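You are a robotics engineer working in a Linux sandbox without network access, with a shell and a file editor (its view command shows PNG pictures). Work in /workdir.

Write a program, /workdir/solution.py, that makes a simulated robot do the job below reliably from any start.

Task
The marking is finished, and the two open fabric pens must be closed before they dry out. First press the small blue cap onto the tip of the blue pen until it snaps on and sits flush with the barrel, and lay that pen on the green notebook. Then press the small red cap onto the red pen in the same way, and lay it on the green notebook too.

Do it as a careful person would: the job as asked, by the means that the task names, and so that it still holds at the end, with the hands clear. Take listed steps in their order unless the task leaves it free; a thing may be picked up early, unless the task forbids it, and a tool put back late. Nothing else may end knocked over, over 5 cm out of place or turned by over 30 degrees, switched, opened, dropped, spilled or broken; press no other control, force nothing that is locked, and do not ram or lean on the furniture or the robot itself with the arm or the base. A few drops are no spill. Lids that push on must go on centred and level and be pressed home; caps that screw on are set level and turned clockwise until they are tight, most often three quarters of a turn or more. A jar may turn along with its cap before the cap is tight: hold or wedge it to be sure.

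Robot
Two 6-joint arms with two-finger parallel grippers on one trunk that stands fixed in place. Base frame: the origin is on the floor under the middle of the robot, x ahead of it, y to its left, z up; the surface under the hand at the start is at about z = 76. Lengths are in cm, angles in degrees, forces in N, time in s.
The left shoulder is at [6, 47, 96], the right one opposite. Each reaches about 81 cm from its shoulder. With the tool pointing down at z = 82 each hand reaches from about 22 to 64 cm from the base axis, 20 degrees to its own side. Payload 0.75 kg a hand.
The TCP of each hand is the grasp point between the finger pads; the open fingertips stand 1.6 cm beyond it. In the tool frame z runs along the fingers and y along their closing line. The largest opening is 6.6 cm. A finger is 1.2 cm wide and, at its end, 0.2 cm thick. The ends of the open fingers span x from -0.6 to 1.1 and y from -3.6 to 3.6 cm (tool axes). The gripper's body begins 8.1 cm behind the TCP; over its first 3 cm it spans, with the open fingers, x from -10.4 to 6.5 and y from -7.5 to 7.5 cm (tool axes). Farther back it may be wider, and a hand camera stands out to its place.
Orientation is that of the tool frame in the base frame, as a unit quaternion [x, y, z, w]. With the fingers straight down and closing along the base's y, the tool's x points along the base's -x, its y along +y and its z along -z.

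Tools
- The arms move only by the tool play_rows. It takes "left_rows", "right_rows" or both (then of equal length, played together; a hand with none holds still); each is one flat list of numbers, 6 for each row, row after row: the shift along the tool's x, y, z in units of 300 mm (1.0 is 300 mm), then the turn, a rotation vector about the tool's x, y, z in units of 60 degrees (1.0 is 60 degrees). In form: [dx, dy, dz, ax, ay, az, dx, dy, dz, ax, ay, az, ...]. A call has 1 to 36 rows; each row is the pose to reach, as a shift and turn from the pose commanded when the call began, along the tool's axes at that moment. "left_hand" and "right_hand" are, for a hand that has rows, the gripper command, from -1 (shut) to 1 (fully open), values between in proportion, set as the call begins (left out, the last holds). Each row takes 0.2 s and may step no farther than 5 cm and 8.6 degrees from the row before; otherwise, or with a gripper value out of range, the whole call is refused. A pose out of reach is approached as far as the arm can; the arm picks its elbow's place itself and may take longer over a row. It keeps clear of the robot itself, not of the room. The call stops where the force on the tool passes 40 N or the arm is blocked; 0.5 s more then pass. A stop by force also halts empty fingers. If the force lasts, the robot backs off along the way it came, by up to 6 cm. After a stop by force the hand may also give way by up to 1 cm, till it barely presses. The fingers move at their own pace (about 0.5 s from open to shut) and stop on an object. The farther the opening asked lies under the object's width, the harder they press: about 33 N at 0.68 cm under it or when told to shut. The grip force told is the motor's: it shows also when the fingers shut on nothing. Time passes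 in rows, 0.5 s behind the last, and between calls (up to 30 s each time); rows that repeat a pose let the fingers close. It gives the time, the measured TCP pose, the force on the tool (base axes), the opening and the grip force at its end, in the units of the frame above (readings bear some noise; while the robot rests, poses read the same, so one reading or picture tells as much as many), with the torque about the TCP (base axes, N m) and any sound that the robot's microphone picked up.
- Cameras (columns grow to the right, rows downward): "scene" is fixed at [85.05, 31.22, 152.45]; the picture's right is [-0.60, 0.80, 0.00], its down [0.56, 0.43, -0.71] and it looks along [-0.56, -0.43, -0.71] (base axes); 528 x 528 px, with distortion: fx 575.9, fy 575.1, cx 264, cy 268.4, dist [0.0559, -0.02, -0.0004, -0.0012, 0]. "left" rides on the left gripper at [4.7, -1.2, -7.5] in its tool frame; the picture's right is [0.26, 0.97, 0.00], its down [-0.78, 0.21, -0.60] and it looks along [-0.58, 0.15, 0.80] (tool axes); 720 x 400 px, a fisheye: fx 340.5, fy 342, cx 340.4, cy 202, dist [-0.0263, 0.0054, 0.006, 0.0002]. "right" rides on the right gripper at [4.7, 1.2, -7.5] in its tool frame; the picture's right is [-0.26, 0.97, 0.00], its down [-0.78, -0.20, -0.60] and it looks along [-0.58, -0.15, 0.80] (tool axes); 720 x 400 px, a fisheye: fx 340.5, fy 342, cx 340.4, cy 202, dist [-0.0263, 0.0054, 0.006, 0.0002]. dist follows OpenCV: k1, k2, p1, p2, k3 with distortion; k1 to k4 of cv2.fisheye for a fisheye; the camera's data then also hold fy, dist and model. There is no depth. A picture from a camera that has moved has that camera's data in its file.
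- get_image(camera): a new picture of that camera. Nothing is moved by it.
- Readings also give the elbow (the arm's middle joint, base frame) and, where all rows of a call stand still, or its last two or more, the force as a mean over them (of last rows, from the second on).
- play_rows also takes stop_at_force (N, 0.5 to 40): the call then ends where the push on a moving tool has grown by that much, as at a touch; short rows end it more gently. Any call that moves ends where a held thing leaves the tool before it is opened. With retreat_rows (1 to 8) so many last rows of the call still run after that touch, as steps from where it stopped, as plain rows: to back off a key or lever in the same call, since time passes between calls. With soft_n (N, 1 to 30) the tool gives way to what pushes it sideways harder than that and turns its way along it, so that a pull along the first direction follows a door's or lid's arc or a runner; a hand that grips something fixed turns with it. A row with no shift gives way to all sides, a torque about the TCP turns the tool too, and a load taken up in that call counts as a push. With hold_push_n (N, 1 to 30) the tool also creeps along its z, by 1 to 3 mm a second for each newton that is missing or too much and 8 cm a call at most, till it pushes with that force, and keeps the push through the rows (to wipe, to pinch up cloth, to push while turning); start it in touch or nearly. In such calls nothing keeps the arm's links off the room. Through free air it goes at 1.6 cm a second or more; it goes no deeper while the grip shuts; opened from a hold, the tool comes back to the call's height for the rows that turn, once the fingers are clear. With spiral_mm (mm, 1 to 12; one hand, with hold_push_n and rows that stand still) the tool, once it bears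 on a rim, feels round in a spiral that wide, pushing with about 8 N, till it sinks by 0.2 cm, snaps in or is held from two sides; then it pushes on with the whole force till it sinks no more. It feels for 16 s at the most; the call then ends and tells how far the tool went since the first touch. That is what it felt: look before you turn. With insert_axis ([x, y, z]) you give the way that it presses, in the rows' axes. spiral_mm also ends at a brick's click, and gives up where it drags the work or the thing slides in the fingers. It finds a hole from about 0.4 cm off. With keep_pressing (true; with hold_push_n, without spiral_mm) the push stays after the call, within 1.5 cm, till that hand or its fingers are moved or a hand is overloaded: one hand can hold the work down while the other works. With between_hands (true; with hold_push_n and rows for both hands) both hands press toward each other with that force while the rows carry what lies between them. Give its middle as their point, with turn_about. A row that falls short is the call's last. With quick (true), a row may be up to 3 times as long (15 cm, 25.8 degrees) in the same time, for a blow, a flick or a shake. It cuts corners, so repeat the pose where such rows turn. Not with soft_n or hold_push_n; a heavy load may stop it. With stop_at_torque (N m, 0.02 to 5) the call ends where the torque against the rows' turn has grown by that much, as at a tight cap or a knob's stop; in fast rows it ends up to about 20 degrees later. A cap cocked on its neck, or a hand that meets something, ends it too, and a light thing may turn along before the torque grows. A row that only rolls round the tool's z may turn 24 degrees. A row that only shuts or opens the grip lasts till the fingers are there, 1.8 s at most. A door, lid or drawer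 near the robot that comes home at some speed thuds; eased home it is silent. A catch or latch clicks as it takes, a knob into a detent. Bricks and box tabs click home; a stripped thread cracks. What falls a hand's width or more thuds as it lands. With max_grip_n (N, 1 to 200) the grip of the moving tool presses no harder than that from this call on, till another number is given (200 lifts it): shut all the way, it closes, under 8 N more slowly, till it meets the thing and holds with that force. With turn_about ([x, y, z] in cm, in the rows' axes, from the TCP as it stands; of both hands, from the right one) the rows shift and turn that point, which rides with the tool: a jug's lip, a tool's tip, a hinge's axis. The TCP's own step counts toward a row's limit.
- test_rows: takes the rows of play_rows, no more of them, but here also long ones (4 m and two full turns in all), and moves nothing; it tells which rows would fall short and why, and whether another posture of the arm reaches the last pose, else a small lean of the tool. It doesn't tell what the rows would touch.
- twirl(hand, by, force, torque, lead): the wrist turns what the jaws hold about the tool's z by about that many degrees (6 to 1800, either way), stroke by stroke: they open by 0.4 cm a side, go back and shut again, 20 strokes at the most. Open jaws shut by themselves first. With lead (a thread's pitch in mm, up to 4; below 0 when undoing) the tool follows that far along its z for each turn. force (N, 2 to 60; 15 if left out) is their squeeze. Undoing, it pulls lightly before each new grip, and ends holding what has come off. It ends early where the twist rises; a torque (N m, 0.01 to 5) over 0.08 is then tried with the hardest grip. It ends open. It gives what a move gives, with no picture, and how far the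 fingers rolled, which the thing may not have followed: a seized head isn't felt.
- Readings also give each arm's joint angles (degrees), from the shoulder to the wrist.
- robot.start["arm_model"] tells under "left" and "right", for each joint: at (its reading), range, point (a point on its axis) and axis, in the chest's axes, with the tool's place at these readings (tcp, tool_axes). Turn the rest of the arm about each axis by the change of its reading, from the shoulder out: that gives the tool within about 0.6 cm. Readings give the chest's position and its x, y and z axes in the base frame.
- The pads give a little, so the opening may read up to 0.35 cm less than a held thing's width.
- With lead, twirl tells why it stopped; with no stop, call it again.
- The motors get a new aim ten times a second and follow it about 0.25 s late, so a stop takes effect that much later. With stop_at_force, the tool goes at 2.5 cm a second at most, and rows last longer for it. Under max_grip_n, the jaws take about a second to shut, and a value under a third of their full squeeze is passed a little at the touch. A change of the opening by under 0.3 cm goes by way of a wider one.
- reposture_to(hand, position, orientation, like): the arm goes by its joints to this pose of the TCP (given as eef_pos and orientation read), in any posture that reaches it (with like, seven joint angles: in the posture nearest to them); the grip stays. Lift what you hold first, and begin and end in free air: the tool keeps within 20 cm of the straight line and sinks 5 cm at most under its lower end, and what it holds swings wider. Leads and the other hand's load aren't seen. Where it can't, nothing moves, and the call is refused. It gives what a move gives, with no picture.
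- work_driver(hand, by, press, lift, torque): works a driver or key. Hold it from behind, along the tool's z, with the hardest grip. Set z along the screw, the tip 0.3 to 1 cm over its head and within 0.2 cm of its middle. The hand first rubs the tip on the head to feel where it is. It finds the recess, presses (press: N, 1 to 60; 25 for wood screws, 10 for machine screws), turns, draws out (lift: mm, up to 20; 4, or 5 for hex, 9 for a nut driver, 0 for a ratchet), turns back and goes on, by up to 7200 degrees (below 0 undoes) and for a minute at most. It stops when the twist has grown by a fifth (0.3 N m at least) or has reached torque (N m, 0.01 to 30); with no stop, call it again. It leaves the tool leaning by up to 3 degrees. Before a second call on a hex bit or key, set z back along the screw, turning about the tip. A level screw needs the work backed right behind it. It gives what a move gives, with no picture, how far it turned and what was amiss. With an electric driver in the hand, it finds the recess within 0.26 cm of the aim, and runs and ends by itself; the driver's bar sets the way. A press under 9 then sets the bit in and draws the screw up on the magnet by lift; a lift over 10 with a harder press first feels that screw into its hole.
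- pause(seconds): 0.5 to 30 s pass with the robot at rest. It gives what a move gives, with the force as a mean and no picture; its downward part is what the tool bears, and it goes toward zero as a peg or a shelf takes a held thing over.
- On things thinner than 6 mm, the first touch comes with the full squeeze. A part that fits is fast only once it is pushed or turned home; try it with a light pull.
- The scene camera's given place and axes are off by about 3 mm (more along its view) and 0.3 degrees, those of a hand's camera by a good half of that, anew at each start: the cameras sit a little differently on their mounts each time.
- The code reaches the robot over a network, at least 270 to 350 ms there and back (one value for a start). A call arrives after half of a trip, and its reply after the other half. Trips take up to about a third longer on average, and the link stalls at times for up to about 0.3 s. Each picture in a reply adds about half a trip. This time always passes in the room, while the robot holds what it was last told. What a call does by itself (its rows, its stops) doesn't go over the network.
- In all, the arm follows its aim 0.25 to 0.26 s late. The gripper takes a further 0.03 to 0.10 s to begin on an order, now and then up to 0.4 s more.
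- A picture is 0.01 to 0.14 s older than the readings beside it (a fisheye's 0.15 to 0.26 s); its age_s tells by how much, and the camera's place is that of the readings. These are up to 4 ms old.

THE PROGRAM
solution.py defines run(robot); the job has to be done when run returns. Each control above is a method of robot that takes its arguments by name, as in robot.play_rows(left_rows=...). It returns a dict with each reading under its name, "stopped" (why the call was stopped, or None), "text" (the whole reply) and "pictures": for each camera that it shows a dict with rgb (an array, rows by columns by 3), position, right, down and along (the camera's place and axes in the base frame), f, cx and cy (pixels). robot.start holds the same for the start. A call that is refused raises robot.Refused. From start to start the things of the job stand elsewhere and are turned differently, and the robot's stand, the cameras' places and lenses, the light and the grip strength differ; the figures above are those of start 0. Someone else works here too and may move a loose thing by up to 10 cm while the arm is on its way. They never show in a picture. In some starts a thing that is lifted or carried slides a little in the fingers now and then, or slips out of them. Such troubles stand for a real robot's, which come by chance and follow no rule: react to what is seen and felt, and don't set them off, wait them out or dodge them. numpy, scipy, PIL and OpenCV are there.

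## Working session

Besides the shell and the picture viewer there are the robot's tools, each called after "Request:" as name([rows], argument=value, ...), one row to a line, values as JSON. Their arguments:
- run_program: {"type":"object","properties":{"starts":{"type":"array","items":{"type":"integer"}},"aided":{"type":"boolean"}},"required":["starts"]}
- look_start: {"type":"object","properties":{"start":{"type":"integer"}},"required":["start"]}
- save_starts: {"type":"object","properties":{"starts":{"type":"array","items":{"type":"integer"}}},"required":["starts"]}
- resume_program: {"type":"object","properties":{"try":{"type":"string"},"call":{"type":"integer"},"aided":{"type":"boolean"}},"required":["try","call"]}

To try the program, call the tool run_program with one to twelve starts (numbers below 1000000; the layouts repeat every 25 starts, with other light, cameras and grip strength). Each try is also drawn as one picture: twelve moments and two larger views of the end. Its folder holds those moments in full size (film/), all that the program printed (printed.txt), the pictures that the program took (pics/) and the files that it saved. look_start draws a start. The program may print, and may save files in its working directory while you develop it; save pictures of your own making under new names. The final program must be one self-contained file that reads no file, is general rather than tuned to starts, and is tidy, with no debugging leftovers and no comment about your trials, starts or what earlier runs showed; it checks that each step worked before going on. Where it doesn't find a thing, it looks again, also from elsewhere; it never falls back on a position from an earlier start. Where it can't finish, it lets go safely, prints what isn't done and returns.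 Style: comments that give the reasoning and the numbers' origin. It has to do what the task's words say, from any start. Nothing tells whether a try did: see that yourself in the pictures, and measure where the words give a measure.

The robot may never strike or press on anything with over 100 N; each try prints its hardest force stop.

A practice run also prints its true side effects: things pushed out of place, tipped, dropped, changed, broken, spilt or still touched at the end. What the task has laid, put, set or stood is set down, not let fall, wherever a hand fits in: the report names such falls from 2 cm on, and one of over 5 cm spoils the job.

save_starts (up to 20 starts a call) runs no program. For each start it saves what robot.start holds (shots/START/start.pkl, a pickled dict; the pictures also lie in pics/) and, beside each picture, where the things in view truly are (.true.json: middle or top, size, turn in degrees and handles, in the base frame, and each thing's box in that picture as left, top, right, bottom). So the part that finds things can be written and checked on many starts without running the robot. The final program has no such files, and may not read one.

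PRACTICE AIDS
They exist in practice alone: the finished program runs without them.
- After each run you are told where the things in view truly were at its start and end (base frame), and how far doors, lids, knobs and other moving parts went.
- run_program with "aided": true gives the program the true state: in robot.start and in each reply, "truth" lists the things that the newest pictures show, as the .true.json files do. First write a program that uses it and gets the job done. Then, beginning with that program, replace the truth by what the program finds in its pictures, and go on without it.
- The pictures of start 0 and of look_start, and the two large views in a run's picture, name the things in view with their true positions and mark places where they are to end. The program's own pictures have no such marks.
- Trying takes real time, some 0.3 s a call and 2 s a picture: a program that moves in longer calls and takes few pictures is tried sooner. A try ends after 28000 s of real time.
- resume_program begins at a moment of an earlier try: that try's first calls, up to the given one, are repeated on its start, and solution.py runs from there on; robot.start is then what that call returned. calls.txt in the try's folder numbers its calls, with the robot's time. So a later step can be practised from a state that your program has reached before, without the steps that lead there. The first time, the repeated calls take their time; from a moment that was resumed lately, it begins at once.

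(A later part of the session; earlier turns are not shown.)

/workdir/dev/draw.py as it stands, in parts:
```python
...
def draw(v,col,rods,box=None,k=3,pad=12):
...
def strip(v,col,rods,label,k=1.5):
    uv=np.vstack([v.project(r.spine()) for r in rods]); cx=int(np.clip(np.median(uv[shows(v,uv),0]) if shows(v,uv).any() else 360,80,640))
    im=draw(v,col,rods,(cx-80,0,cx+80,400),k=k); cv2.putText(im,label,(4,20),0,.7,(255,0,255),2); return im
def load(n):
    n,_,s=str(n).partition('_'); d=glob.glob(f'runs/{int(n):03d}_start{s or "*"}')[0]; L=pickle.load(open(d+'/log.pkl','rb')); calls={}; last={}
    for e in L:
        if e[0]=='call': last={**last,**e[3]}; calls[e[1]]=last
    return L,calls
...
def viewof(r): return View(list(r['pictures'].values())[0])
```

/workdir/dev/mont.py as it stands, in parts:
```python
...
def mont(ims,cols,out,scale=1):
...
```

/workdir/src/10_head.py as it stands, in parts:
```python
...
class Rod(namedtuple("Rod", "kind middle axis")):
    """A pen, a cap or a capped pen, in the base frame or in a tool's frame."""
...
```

```bash
cd /workdir && for s in 2 5; do echo == $s; grep -E "paired|grip " runs/010_start$s/trace.txt | head -6 | cut -c1-200; done; echo == 3; grep -E "paired|grip |held_match|TRUE|press" runs/010_start3/trace.txt | sed -n 2,40p| cut -c1-200; cat > dev/fits.py <<'EOF'
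"""python3 dev/fits.py run:call,call ...: overlay the logged fits"""
import glob,sys
for f in ('src/10_head.py','src/20_vision.py','dev/draw.py'): exec(open(f).read())
ims=[]; N=sum(a.count(',')+1 for a in sys.argv[1:])
for a in sys.argv[1:]:
    run,want=a.split(':'); L,C=load(run); want=list(map(int,want.split(','))); F={}
    for e in L:
        if e[0]=='fit' and e[1] in want: F.setdefault(e[1],(e[3],[]))[1].append(Rod(*e[2]))
    ims+=[strip(viewof(C[n]),c,r,f'{run}:{n}',2 if N<6 else 1.5 if N<8 else 1.2) for n,(c,r) in F.items()]
mont(ims,min(9,len(ims)),'/tmp/m.png')
EOF
```

```text
== 2
15 23s grip left pen[41.32 13.37 76.48][ 0.08  1.   -0.02] -> None  held pen[2.01 0.   1.08][-1.    0.    0.02] w0.89
23 37s grip right cap[37.3  -7.43 77.65][-0.03  0.03  1.  ] -> None  held cap[0.27 0.   1.55][-0.01  0.   -1.  ] w1.18
32 51s paired_match -> [ 0.55  0.03 -0.72 -0.08 -0.01  0.  ] a0.00 f0.00 a0.96 f0.61 OFF [-0.19  0.13 -0.02] gap 2.73 ang [6.91 1.12 0.16]
42 69s paired_match -> [ 1.29  0.72 -0.26 -0.02  0.06  0.  ] a0.00 f0.00 a0.99 f0.72 OFF [-1.16 -0.93  0.03] gap 3.50 ang [ 2.42 -3.45  0.16]
52 88s paired_match -> [ 1.15  0.69 -0.13 -0.03  0.06  0.  ] a0.00 f0.00 a0.99 f0.61 OFF [-1.34 -1.25  0.04] gap 3.42 ang [12.34  6.63 -1.77]
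62 107s paired_match -> [ 1.39  0.82 -0.   -0.03  0.04  0.  ] a0.00 f0.00 a1.00 f0.78 OFF [-1.05 -1.12  0.01] gap 3.45 ang [ 1.88 -4.39  0.13]
== 5
12 18s grip right pen[ 74.05 -40.68  76.33][ 0.74  0.68 -0.01] -> None  held pen[-0.52  0.    2.45][-0.7   0.    0.71] w0.89
22 40s grip left pen[35.81 -2.21 96.72][0.71 0.32 0.63] -> None  held pen[2.26 0.   0.82][-1.    0.    0.01] w0.73
32 61s grip right cap[ 56.72 -52.38  77.67][-0.03  0.02  1.  ] -> None  held cap[0.27 0.   1.37][ 0.03  0.   -1.  ] w1.16
41 79s paired_match -> [ 1.41  0.97 -0.42 -0.09 -0.05  0.  ] a0.00 f0.00 a0.99 f0.67 OFF [-0.88 -1.15 -0.1 ] gap 3.77 ang [ 4.17 -0.29  0.23]
51 97s paired_match -> [ 1.36  0.89 -0.54 -0.01 -0.02 -0.  ] a0.00 f0.00 a0.99 f0.43 OFF [-1.15 -0.91 -0.01] gap 3.71 ang [-0.23 -1.47 -0.01]
61 116s paired_match -> [ 1.41  0.87 -0.39 -0.01 -0.03  0.  ] a0.00 f0.00 a0.99 f0.49 OFF [-1.33 -0.95 -0.02] gap 3.71 ang [ 0.52 -1.1   0.  ]
== 3
15 20s grip left pen[41.33  8.61 76.83][ 0.1   1.   -0.01] -> None  held pen[2.12 0.   0.68][-1.  0.  0.] w0.91
      TRUE [('blue fa', [37.6, 15.1, 82.0], -131.0, 90)]
24 40s grip right cap[ 36.55 -12.14  77.94][ 0.02 -0.04  1.  ] -> None  held cap[0.17 0.   1.45][ 0.01  0.   -1.  ] w1.15
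      TRUE [('blue fa', [37.6, 15.1, 82.2], -131.0, 90), ('pen cap', [36.8, -12.4, 83.8], -90.0, 3)]
26 42s held_match view26 cap[0.17 0.   1.45][ 0.01  0.   -1.  ] -> [cap[ 0.13 -0.04  1.37][ 0.02 -0.   -1.  ] a0.96 f0.93 c52.6, False] gain 0.2
      TRUE [('pen cap', [36.8, -12.6, 102.8], -96.0, 4)]
28 44s held_match view28 pen[2.12 0.   0.68][-1.  0.  0.] -> [pen[ 2.15 -0.21  0.78][-1. -0. -0.] a1.00 f0.95 c30.3, False] gain 0.3
      TRUE [('blue fa', [37.1, -12.7, 91.4], -87.0, 4), ('pen cap', [36.9, -12.4, 101.5], -95.0, 4)]
31 50s held_match view31 pen[2.12 0.   0.68][-1.  0.  0.] -> [pen[ 2.15 -0.2   0.83][-1.   -0.   -0.01] a1.00 f0.86 c55.6, False] gain 0.4
32 50s held_match view32 cap[0.17 0.   1.45][ 0.01  0.   -1.  ] -> [cap[ 0.48 -0.    1.44][-0.34 -0.   -0.94] a0.93 f0.82 c46.6, True] gain 4.8
32 50s paired_match -> [ 0.3   0.43 -0.14  0.05 -0.02 -0.  ] a0.94 f0.36 a0.99 f0.70 OFF [-0.67 -0.62  0.02] gap 2.48 ang [11.67 16.44 -4.02]
      TRUE [('blue fa', [37.1, -12.8, 91.5], -88.0, 4), ('pen cap', [37.0, -12.1, 100.2], -93.0, 19)]
34 55s held_match view34 pen[2.12 0.   0.68][-1.  0.  0.] -> [pen[ 2.19 -0.2   0.84][-1.   -0.   -0.01] a1.00 f0.86 c67.7, False] gain 0.5
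      TRUE [('pen cap', [37.0, -12.1, 100.1], -93.0, 19)]
35 55s held_match view35 cap[ 0.48 -0.    1.44][-0.34 -0.   -0.94] -> [cap[ 0.54 -0.05  1.43][-0.35 -0.   -0.94] a0.80 f0.63 c92.6, False] gain 2.7
35 55s paired_match -> [ 0.6   0.33  0.2   0.01 -0.06 -0.  ] a0.94 f0.48 a0.98 f0.79 OFF [-0.27  0.17  0.01] gap 0.51 ang [2.34 3.06 0.01]
      TRUE [('blue fa', [37.1, -12.8, 91.5], -88.0, 3), ('pen cap', [37.2, -12.4, 100.4], -92.0, 23)]
38 61s held_match view38 pen[2.12 0.   0.68][-1.  0.  0.] -> [pen[ 2.19 -0.22  0.85][-1.    0.   -0.01] a0.99 f0.86 c76.4, False] gain 0.7
39 61s held_match view39 cap[ 0.48 -0.    1.44][-0.34 -0.   -0.94] -> [cap[ 0.58 -0.05  1.5 ][-0.35 -0.   -0.94] a0.81 f0.59 c79.1, False] gain 1.4
39 61s paired_match -> [ 0.74  0.38  0.48 -0.01 -0.08 -0.  ] a0.93 f0.48 a1.00 f0.81 OFF [-0.   -0.02 -0.  ] gap 0.49 ang [0.81 0.58 0.05]
52 76s press  left right [-0.02 -0.07  1.  ] 0.49 RAISED Setback('the cap did not snap on')
      TRUE [('blue fa', [27.6, 16.6, 90.7], -143.0, 91), ('pen cap', [30.6, -30.0, 96.1], -112.0, 3)]
56 84s held_match view56 cap[ 0.48 -0.    1.44][-0.34 -0.   -0.94] -> [cap[ 0.44 -0.07  1.46][-0.33 -0.   -0.95] a1.00 f0.68 c62.2, False] gain 2.6
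      TRUE [('blue fa', [27.6, 16.6, 90.8], -143.0, 91), ('pen cap', [36.6, -12.8, 104.4], -98.0, 20)]
58 87s held_match view58 pen[2.12 0.   0.68][-1.  0.  0.] -> [pen[ 2.28 -0.25  0.77][-1.   -0.    0.02] a1.00 f0.94 c23.7, False] gain 1.1
      TRUE [('blue fa', [37.3, -12.7, 91.5], -97.0, 4), ('pen cap', [36.9, -12.3, 103.3], -97.0, 21)]
61 93s held_match view61 pen[2.12 0.   0.68][-1.  0.  0.] -> [pen[ 2.21 -0.22  0.85][-1.  0. -0.] a1.00 f0.81 c53.7, False] gain 0.9
62 93s held_match view62 cap[ 0.48 -0.    1.44][-0.34 -0.   -0.94] -> [cap[ 0.41 -0.04  1.43][-0.32 -0.   -0.95] a0.97 f0.56 c84.7, False] gain 3.2
62 93s paired_match -> [ 0.92  0.83 -0.07 -0.03 -0.06 -0.  ] a0.91 f0.32 a0.97 f0.88 OFF [-0.5  -0.42 -0.04] gap 3.89 ang [1.11 2.19 0.12]
      TRUE [('pen cap', [37.4, -11.7, 100.6], -96.0, 24)]
64 97s held_match view64 pen[2.12 0.   0.68][-1.  0.  0.] -> [pen[ 2.23 -0.23  0.85][-1.  0. -0.] a1.00 f0.81 c66.3, False] gain 0.9
      TRUE [('blue fa', [37.3, -12.8, 91.5], -97.0, 4)]
65 97s held_match view65 cap[ 0.48 -0.    1.44][-0.34 -0.   -0.94] -> [cap[ 0.45 -0.05  1.47][-0.33 -0.   -0.95] a0.83 f0.55 c84.8, False] gain 1.1
65 97s paired_match -> [ 0.84  0.46  0.2  -0.04 -0.08 -0.  ] a0.91 f0.41 a0.99 f0.86 OFF [0.09 0.43 0.04] gap 0.71 ang [-0.24  0.85  0.05]
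      TRUE [('pen cap', [37.3, -12.2, 100.7], -96.0, 25)]
68 103s held_match view68 pen[2.12 0.   0.68][-1.  0.  0.] -> [pen[ 2.24 -0.23  0.85][-1.  0. -0.] a0.99 f0.81 c79.9, False] gain 1.0
      TRUE [('pen cap', [37.3, -12.2, 100.6], -96.0, 25)]
69 103s held_match view69 cap[ 0.48 -0.    1.44][-0.34 -0.   -0.94] -> [cap[ 0.48 -0.03  1.46][-0.34 -0.   -0.94] a0.81 f0.55 c88.4, False] gain 0.0
69 103s paired_match -> [ 0.79  0.42  0.31 -0.04 -0.08 -0.  ] a0.93 f0.47 a0.99 f0.85 OFF [0.05 0.02 0.  ] gap 0.72 ang [-0.19  0.23  0.01]
```

```bash
cd /workdir && python3 dev/fits.py 10_2:31,32 10_5:40,41 10_3:26,31,32
```

```text
(no output)
```

View /tmp/m.png

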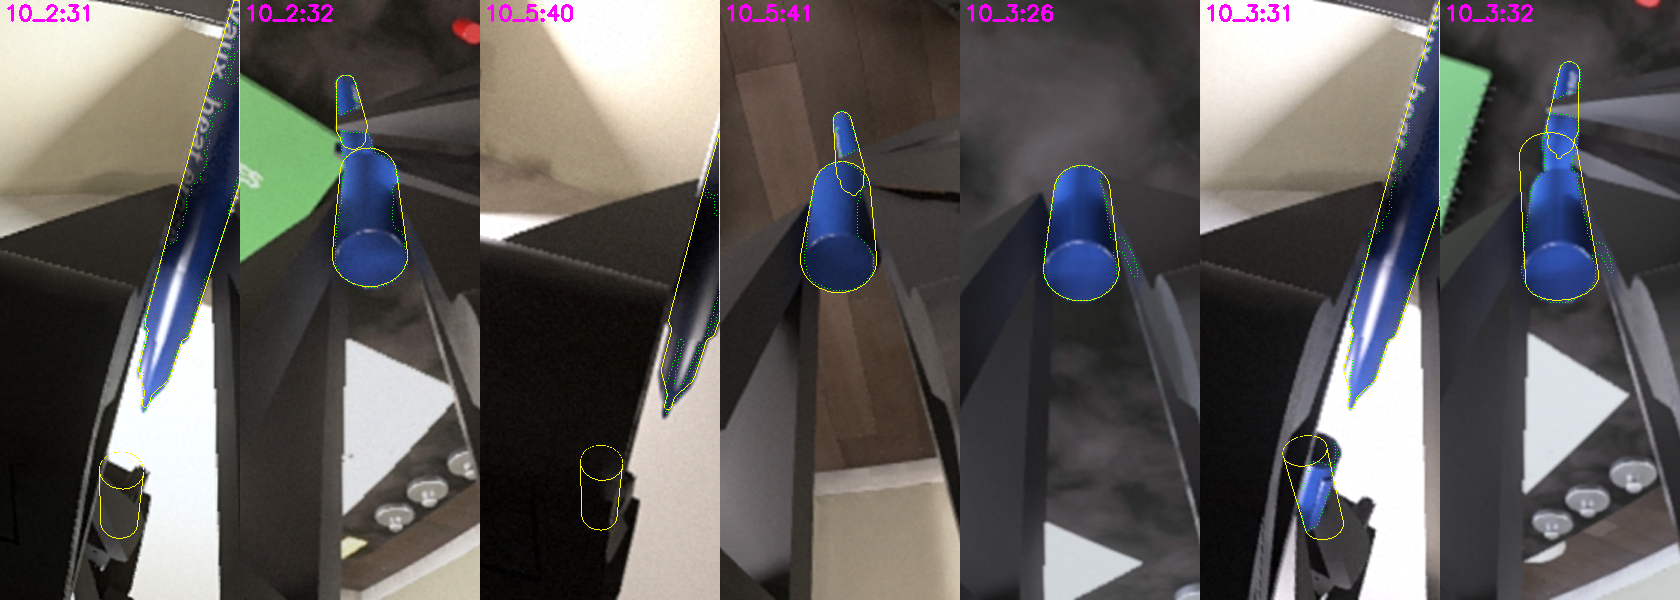

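```bash
cd /workdir && grep -vE "settle|laying_pose" runs/010_start4/trace.txt | sed -n 7,200p | sed -e 's/held_match view[0-9]* [a-z]*\[[^]]*\]\[[^]]*\] -> /HM /' -e 's/resting_rods view[0-9]*/RR/' -e 's/  */ /g' | cut -c1-170 | head -120
```

```text
3 3s find_book -> None [ 49.09 -11.25 76.85] [21.97 16.36]
6 9s RR blue pen [42.48 12.99 76.6 ] 14 -> [pen[41.25 14.2 76.86][ 0.02 1. -0. ]] 
8 13s sight left pen[41.25 14.2 76.86][ 0.02 1. -0. ] 0.60 -> pen[41.41 14.09 76.82][ 0.02 1. -0.01] a1.00 f0.97
17 24s lower left -> True at [41.46 16.2 77.59] lead [-0.39 0.17 -0.72]
18 25s grip left pen[41.41 14.09 76.82][ 0.02 1. -0.01] -> None held pen[2.12 0. 0.77][-1. 0. 0.] w0.92
 TRUE [('blue fa', [40.6, 14.1, 82.7], 30.0, 89)]
21 29s RR blue cap [39.14 -9.08 76.55] 14 -> [cap[37.35 -7.63 77.66][-0.04 0.01 1. ]] 
 TRUE [('blue fa', [40.7, 14.0, 82.8], 24.0, 89)]
23 32s sight right cap[37.35 -7.63 77.66][-0.04 0.01 1. ] 0.60 -> cap[37.38 -7.27 77.63][-0.06 0.02 1. ] a1.00 f0.97
25 36s grip right cap[37.38 -7.27 77.63][-0.06 0.02 1. ] -> None held cap[0.21 0. 1.54][ 0.01 0. -1. ] w1.17
 TRUE [('blue fa', [40.7, 13.9, 83.0], 14.0, 90), ('pen cap', [36.6, -7.8, 83.3], -89.0, 5)]
27 38s HM [cap[ 0.17 -0.09 1.51][ 0.03 0. -1. ] a0.99 f0.86 c46.8, False] gain 0.3
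 TRUE [('blue fa', [40.7, 13.9, 83.1], 11.0, 90), ('pen cap', [35.9, -12.7, 103.0], -86.0, 5)]
29 41s HM [pen[ 2.22 -0.04 0.8 ][-1. 0. 0.01] a1.00 f0.96 c88.0, False] gain 0.4
 TRUE [('blue fa', [36.6, -13.3, 92.0], -63.0, 11), ('pen cap', [36.3, -12.8, 101.7], -87.0, 5)]
33 50s HM [pen[ 2.08 -0.2 0.95][-1. 0.01 -0.03] a0.99 f0.79 c82.2, False] gain 2.3
34 50s HM [cap[ 0.26 -0.1 1.55][ 0. -0. -1.] a0.82 f0.80 c81.1, False] gain 3.6
34 50s paired_match -> [ 0.26 0.39 -0.19 -0.17 0.16 0. ] a0.95 f0.47 a0.99 f0.85 OFF [ 0.45 -0.74 0.22] gap 2.20 ang [11.51 -9.41 1.84]
 TRUE [('blue fa', [36.5, -13.4, 92.0], -63.0, 11), ('pen cap', [35.7, -12.2, 100.1], -89.0, 11)]
37 56s HM [pen[ 0.24 -0.13 1.36][-0.95 -0. -0.3 ] a0.98 f0.78 c75.5, True] gain 5.6
38 56s HM [cap[ 0.31 -0.1 1.58][-0. -0. -1.] a0.84 f0.83 c70.3, False] gain 1.7
38 56s paired_match -> [ 0.3 0.21 0.36 -0.16 0. 0.01] a0.98 f0.24 a0.82 f0.52 OFF [ 0.23 -0.45 0.19] gap -1.19 ang [ 6.09 -3.88 2.42]
 TRUE [('blue fa', [36.5, -13.5, 91.9], -63.0, 11), ('pen cap', [34.8, -11.2, 101.3], -88.0, 19)]
42 65s HM [pen[ 1.82 -0.11 1.91][-0.99 -0. -0.17] a1.00 f0.87 c96.9, True] gain 17.7
 TRUE [('pen cap', [34.8, -11.2, 101.2], -88.0, 19)]
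43 65s HM [cap[ 0.22 -0.12 1.67][ 0.04 0. -1. ] a0.86 f0.77 c52.9, False] gain 1.3
43 65s paired_match -> [ 0.47 0.73 0.48 -0.13 0.04 -0. ] a0.99 f0.43 a0.97 f0.66 OFF [-0.47 0.75 -0.24] gap 2.14 ang [-6.93 2.02 -2.43]
 TRUE [('pen cap', [35.8, -12.0, 100.3], -88.0, 12)]
45 68s HM [pen[ 1.76 -0.09 1.94][-0.98 -0. -0.18] a0.96 f0.87 c85.2, False] gain 0.3
46 68s HM [cap[ 0.31 -0.05 1.68][ 0.01 -0. -1. ] a0.83 f0.82 c74.9, False] gain 1.4
46 68s paired_match -> [ 0.14 0.67 0.49 -0.11 0.04 0. ] a0.99 f0.41 a1.00 f0.68 OFF [0.22 0.09 0.03] gap 0.56 ang [-0.81 0.32 -0.23]
 TRUE [('blue fa', [36.5, -13.5, 91.8], -63.0, 11), ('pen cap', [35.5, -12.1, 100.7], -87.0, 12)]
50 77s HM [pen[ 1.81 -0.11 1.96][-0.98 -0. -0.17] a0.98 f0.88 c78.7, False] gain 0.1
 TRUE [('pen cap', [35.5, -12.1, 100.6], -87.0, 12)]
51 77s HM [cap[ 0.31 -0.09 1.68][ 0.01 -0. -1. ] a0.84 f0.83 c68.8, False] gain 1.2
51 77s paired_match -> [ 0.21 0.68 0.47 -0.11 0.05 0. ] a0.99 f0.43 a1.00 f0.69 OFF [0.07 0. 0.01] gap 1.11 ang [-0.47 0.42 -0.18]
 !! 60 ['heard: snap']
62 90s press left right [-0.19 0.19 0.96] 1.11 -> None 
 TRUE [('blue fa', [36.5, 0.4, 95.2], -54.0, 18), ('pen cap', [37.3, 2.1, 100.6], -77.0, 18)]
67 97s HM [capped[ 1.66 -0.03 1.88][-0.98 -0. -0.18] a1.00 f0.84 c84.9, False] gain 1.0
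 TRUE [('blue fa', [36.5, 0.5, 95.3], -53.0, 19), ('pen cap', [37.3, 2.2, 100.8], -77.0, 19)]
70 104s sight right capped[36.9 -0.19 94.85][0.16 0.29 0.95] 1.30 -> capped[34.31 2.69 95.01][0.07 0.33 0.94] a0.99 f0.65
72 106s sight right capped[34.31 2.69 95.01][0.07 0.33 0.94] 0.50 -> capped[34.65 2.39 95.23][0.04 0.34 0.94] a1.00 f0.67
75 113s grip right capped[34.65 2.39 95.23][0.04 0.34 0.94] -> None held capped[-1.65 0. 1.18][-0.94 0. 0.34] w0.89
79 122s hand_over left 20 -> None 
 TRUE [('blue fa', [48.1, -11.9, 87.1], 15.0, 91), ('pen cap', [46.6, -6.4, 86.9], 16.0, 91), ('pen cap', [84.5, -18.5, 76.6], -8.0, 89)]
81 128s HM [capped[-1.62 -0.21 1.36][-0.91 0. 0.41] a1.00 f0.80 c63.5, False] gain 3.1
94 143s lower right -> True at [ 48.63 -13.17 78.54] lead [-0.15 -0.21 -0.85]
 TRUE [('blue fa', [47.9, -12.0, 77.9], 14.0, 89), ('pen cap', [46.5, -6.4, 77.9], 14.0, 89)]
104 154s RR blue capped [ 47.99 -11.32 78.02] 14 -> [capped[ 48.04 -12.36 77.11][-0.32 0.95 -0.04]] 
104 154s lies_on_book right -> True 
107 160s RR red pen [34.35 13.08 76.6 ] 14 -> [pen[33.36 14.2 76.95][ 0.02 1. -0.01]] 
109 164s sight left pen[33.36 14.2 76.95][ 0.02 1. -0.01] 0.60 -> pen[33.46 13.96 76.93][ 0.02 1. -0.01] a1.00 f0.98
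118 175s lower left -> True at [33.52 16.3 77.59] lead [-0.46 0.13 -0.75]
119 177s grip left pen[33.46 13.96 76.93][ 0.02 1. -0.01] -> None held pen[2.29 0. 0.66][-1. 0. 0.01] w0.91
Trying again: the left hand has lost what it held.
 TRUE [('red fab', [32.3, 15.1, 76.5], -1.0, 90)]
121 178s RR red pen [39.14 -9.08 76.55] 65 -> [pen[33.32 14.49 76.62][ 0.02 1. -0.01]] 
123 181s RR red pen [33.32 14.49 76.62] 14 -> [pen[32.35 15.6 76.92][-0.01 1. -0.01]] 
125 184s sight left pen[32.35 15.6 76.92][-0.01 1. -0.01] 0.60 -> pen[32.49 15.45 76.88][ 0. 1. -0.01] a1.00 f0.98
135 196s lower left -> True at [32.55 17.71 77.58] lead [-0.33 0.14 -0.66]
136 198s grip left pen[32.49 15.45 76.88][ 0. 1. -0.01] -> None held pen[2.24 0. 0.72][-1. 0. 0.01] w0.91
 TRUE [('red fab', [31.7, 15.8, 83.0], 5.0, 89)]
139 203s RR red cap [32.01 -7.93 77.65] 14 -> [cap[31.4 -7.37 77.67][-0.05 0.01 1. ]] 
 TRUE [('red fab', [31.8, 15.8, 83.1], 5.0, 89)]
141 206s sight right cap[31.4 -7.37 77.67][-0.05 0.01 1. ] 0.60 -> cap[31.39 -7.21 77.68][-0.07 0.02 1. ] a1.00 f0.97
145 215s grip right cap[31.39 -7.21 77.68][-0.07 0.02 1. ] -> None held cap[0.17 0. 1.36][ 0.01 0. -1. ] w1.17
 TRUE [('red fab', [31.9, 15.7, 83.3], 3.0, 89), ('pen cap', [30.7, -7.5, 83.6], -90.0, 5)]
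147 216s HM [cap[ 0.15 -0.12 1.3 ][ 0.02 0. -1. ] a0.99 f0.89 c60.2, False] gain 0.2
 TRUE [('red fab', [31.9, 15.7, 83.4], 3.0, 89), ('pen cap', [35.8, -12.7, 103.2], -97.0, 5)]
149 219s HM [pen[ 2.28 -0.06 0.74][-1. 0. 0.01] a1.00 f0.98 c36.9, False] gain 0.1
 TRUE [('red fab', [36.2, -13.0, 92.0], -70.0, 4), ('pen cap', [36.0, -12.6, 101.6], -97.0, 5)]
153 228s HM [pen[ 2.29 -0.25 0.8 ][-1. -0. 0.] a0.97 f0.96 c67.0, False] gain 0.2
154 228s HM [cap[ 0.18 -0.12 1.41][ 0.01 0. -1. ] a0.84 f0.87 c57.0, False] gain -0.2
154 228s paired_match -> [ 0.44 0.04 0.63 -0.11 0.08 0. ] a0.99 f0.48 a1.00 f0.85 OFF [0.19 0.26 0. ] gap 1.45 ang [ 6.98 -4.03 0.55]
 TRUE [('red fab', [36.1, -13.1, 92.0], -70.0, 4), ('pen cap', [35.7, -12.8, 100.7], -99.0, 4)]
159 240s HM [pen[ 2.28 -0.2 0.79][-1. -0. 0.] a0.94 f0.95 c60.0, False] gain 0.4
160 240s HM [cap[ 0.2 -0.1 1.35][ 0. -0. -1.] a0.85 f0.89 c50.2, False] gain 0.4
160 240s paired_match -> [ 0.41 0.18 0.73 -0.12 0.09 0. ] a1.00 f0.59 a1.00 f0.78 OFF [ 0.05 -0.04 0.01] gap 0.74 ang [0.91 0.29 0.08]
 !! 172 ['heard: snap']
174 256s press left right [-0.13 0.08 0.99] 0.74 -> None 
 TRUE [('red fab', [37.2, -0.2, 95.3], -60.0, 21), ('pen cap', [38.9, 0.9, 100.7], -91.0, 21)]
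179 263s HM [capped[ 2.32 -0.18 0.78][-1. 0. 0.02] a0.98 f0.91 c62.0, False] gain 0.4
 TRUE [('red fab', [37.2, -0.1, 95.4], -60.0, 21), ('pen cap', [38.9, 1.0, 100.8], -90.0, 21)]
182 270s sight right capped[36.97 -0.36 94.51][0.34 0.17 0.93] 1.30 -> capped[34.37 1.08 94.88][0.26 0.3 0.92] a1.00 f0.92
 TRUE [('pen cap', [38.9, 1.0, 100.9], -90.0, 21)]
184 272s sight right capped[34.37 1.08 94.88][0.26 0.3 0.92] 0.50 -> capped[34.72 1.27 95.29][0.26 0.3 0.92] a1.00 f0.91
187 279s grip right capped[34.72 1.27 95.29][0.26 0.3 0.92] -> None held capped[-1.35 0. 1.18][-0.94 0. 0.35] w0.91
190 288s hand_over left 20 -> None 
 TRUE [('red fab', [54.0, -11.2, 86.5], -3.0, 83), ('pen cap', [54.0, -5.5, 87.2], -8.0, 83)]
192 292s HM [capped[-1.36 -0.07 1.32][-0.94 -0.01 0.33] a1.00 f0.85 c37.9, False] gain 0.5
 TRUE [('red fab', [54.0, -11.2, 86.6], -3.0, 83), ('pen cap', [54.0, -5.5, 87.2], -9.0, 83)]
202 304s lower right -> True at [ 54.04 -12.8 79.12] lead [-0.13 -0.06 -0.69]
 TRUE [('red fab', [53.8, -11.1, 77.9], -1.0, 90), ('pen cap', [53.8, -5.3, 77.9], -1.0, 90)]
210 313s RR red capped [ 53.92 -11.13 78.48] 14 -> [capped[ 53.49 -11.26 76.68][-0.06 1. -0.05]] 
210 313s lies_on_book right -> False 
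Trying again: the red pen does not lie on the notebook.
213 317s overlook right [ 42.55 -14.65 76.85] -> view213 
213 317s find_book -> None [ 47.52 -11.41 76.85] [21.07 14.99]
215 321s RR red capped [ 53.49 -11.26 76.68] 14 -> [capped[ 53.55 -11.24 76.66][-0.06 1. -0.05]] 
215 321s lies_on_book right -> False 
217 323s RR red capped [ 53.55 -11.24 76.66] 14 -> [capped[ 53.54 -11.22 76.62][-0.06 1. -0.05]] 
219 326s sight right capped[ 53.54 -11.22 76.62][-0.06 1. -0.05] 0.60 -> capped[ 53.58 -10.76 77.12][-0.06 1. -0.05] a1.00 f0.99
226 335s lower right -> True at [ 53.69 -12.59 78.41] lead [ 0. -0.07 -0.61]
227 337s grip right capped[ 53.58 -10.76 77.12][-0.06 1. -0.05] -> None held capped[-1.13 0. 2.04][-0.88 0. 0.48] w0.9
 TRUE [('blue fa', [47.1, -12.1, 77.9], 13.0, 89), ('noteboo', [46.3, -10.9, 76.6], 178.0, 0), ('red fab', [43.3, -12.7, 85.7], -1.0, 88), ('pen cap', [43.4, -6.9, 85.9],
230 340s HM [capped[-1.09 -0.18 1.96][-0.86 -0. 0.51] a0.98 f0.90 c31.2, False] gain 0.8
245 357s lower right -> True at [ 43.42 -13.91 78.55] lead [ 0.13 -0.04 -0.49]
 TRUE [('blue fa', [47.1, -12.0, 77.9], 13.0, 89), ('red fab', [43.5, -12.8, 77.9], -1.0, 90), ('pen cap', [43.6, -7.0, 77.9], -2.0, 90)]
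254 368s RR red capped [ 43.29 -11.93 77.33] 14 -> [capped[ 43.62 -13.13 77.48][-0.06 1. -0.07]] 
254 368s lies_on_book right -> True 
256 370s RR blue capped [ 48.04 -12.36 77.11] 14 -> [capped[ 47.15 -12.49 77.18][-0.31 0.95 -0.05]] 
256 370s lies_on_book right -> True 
Both pens are capped and lie on the notebook.
```

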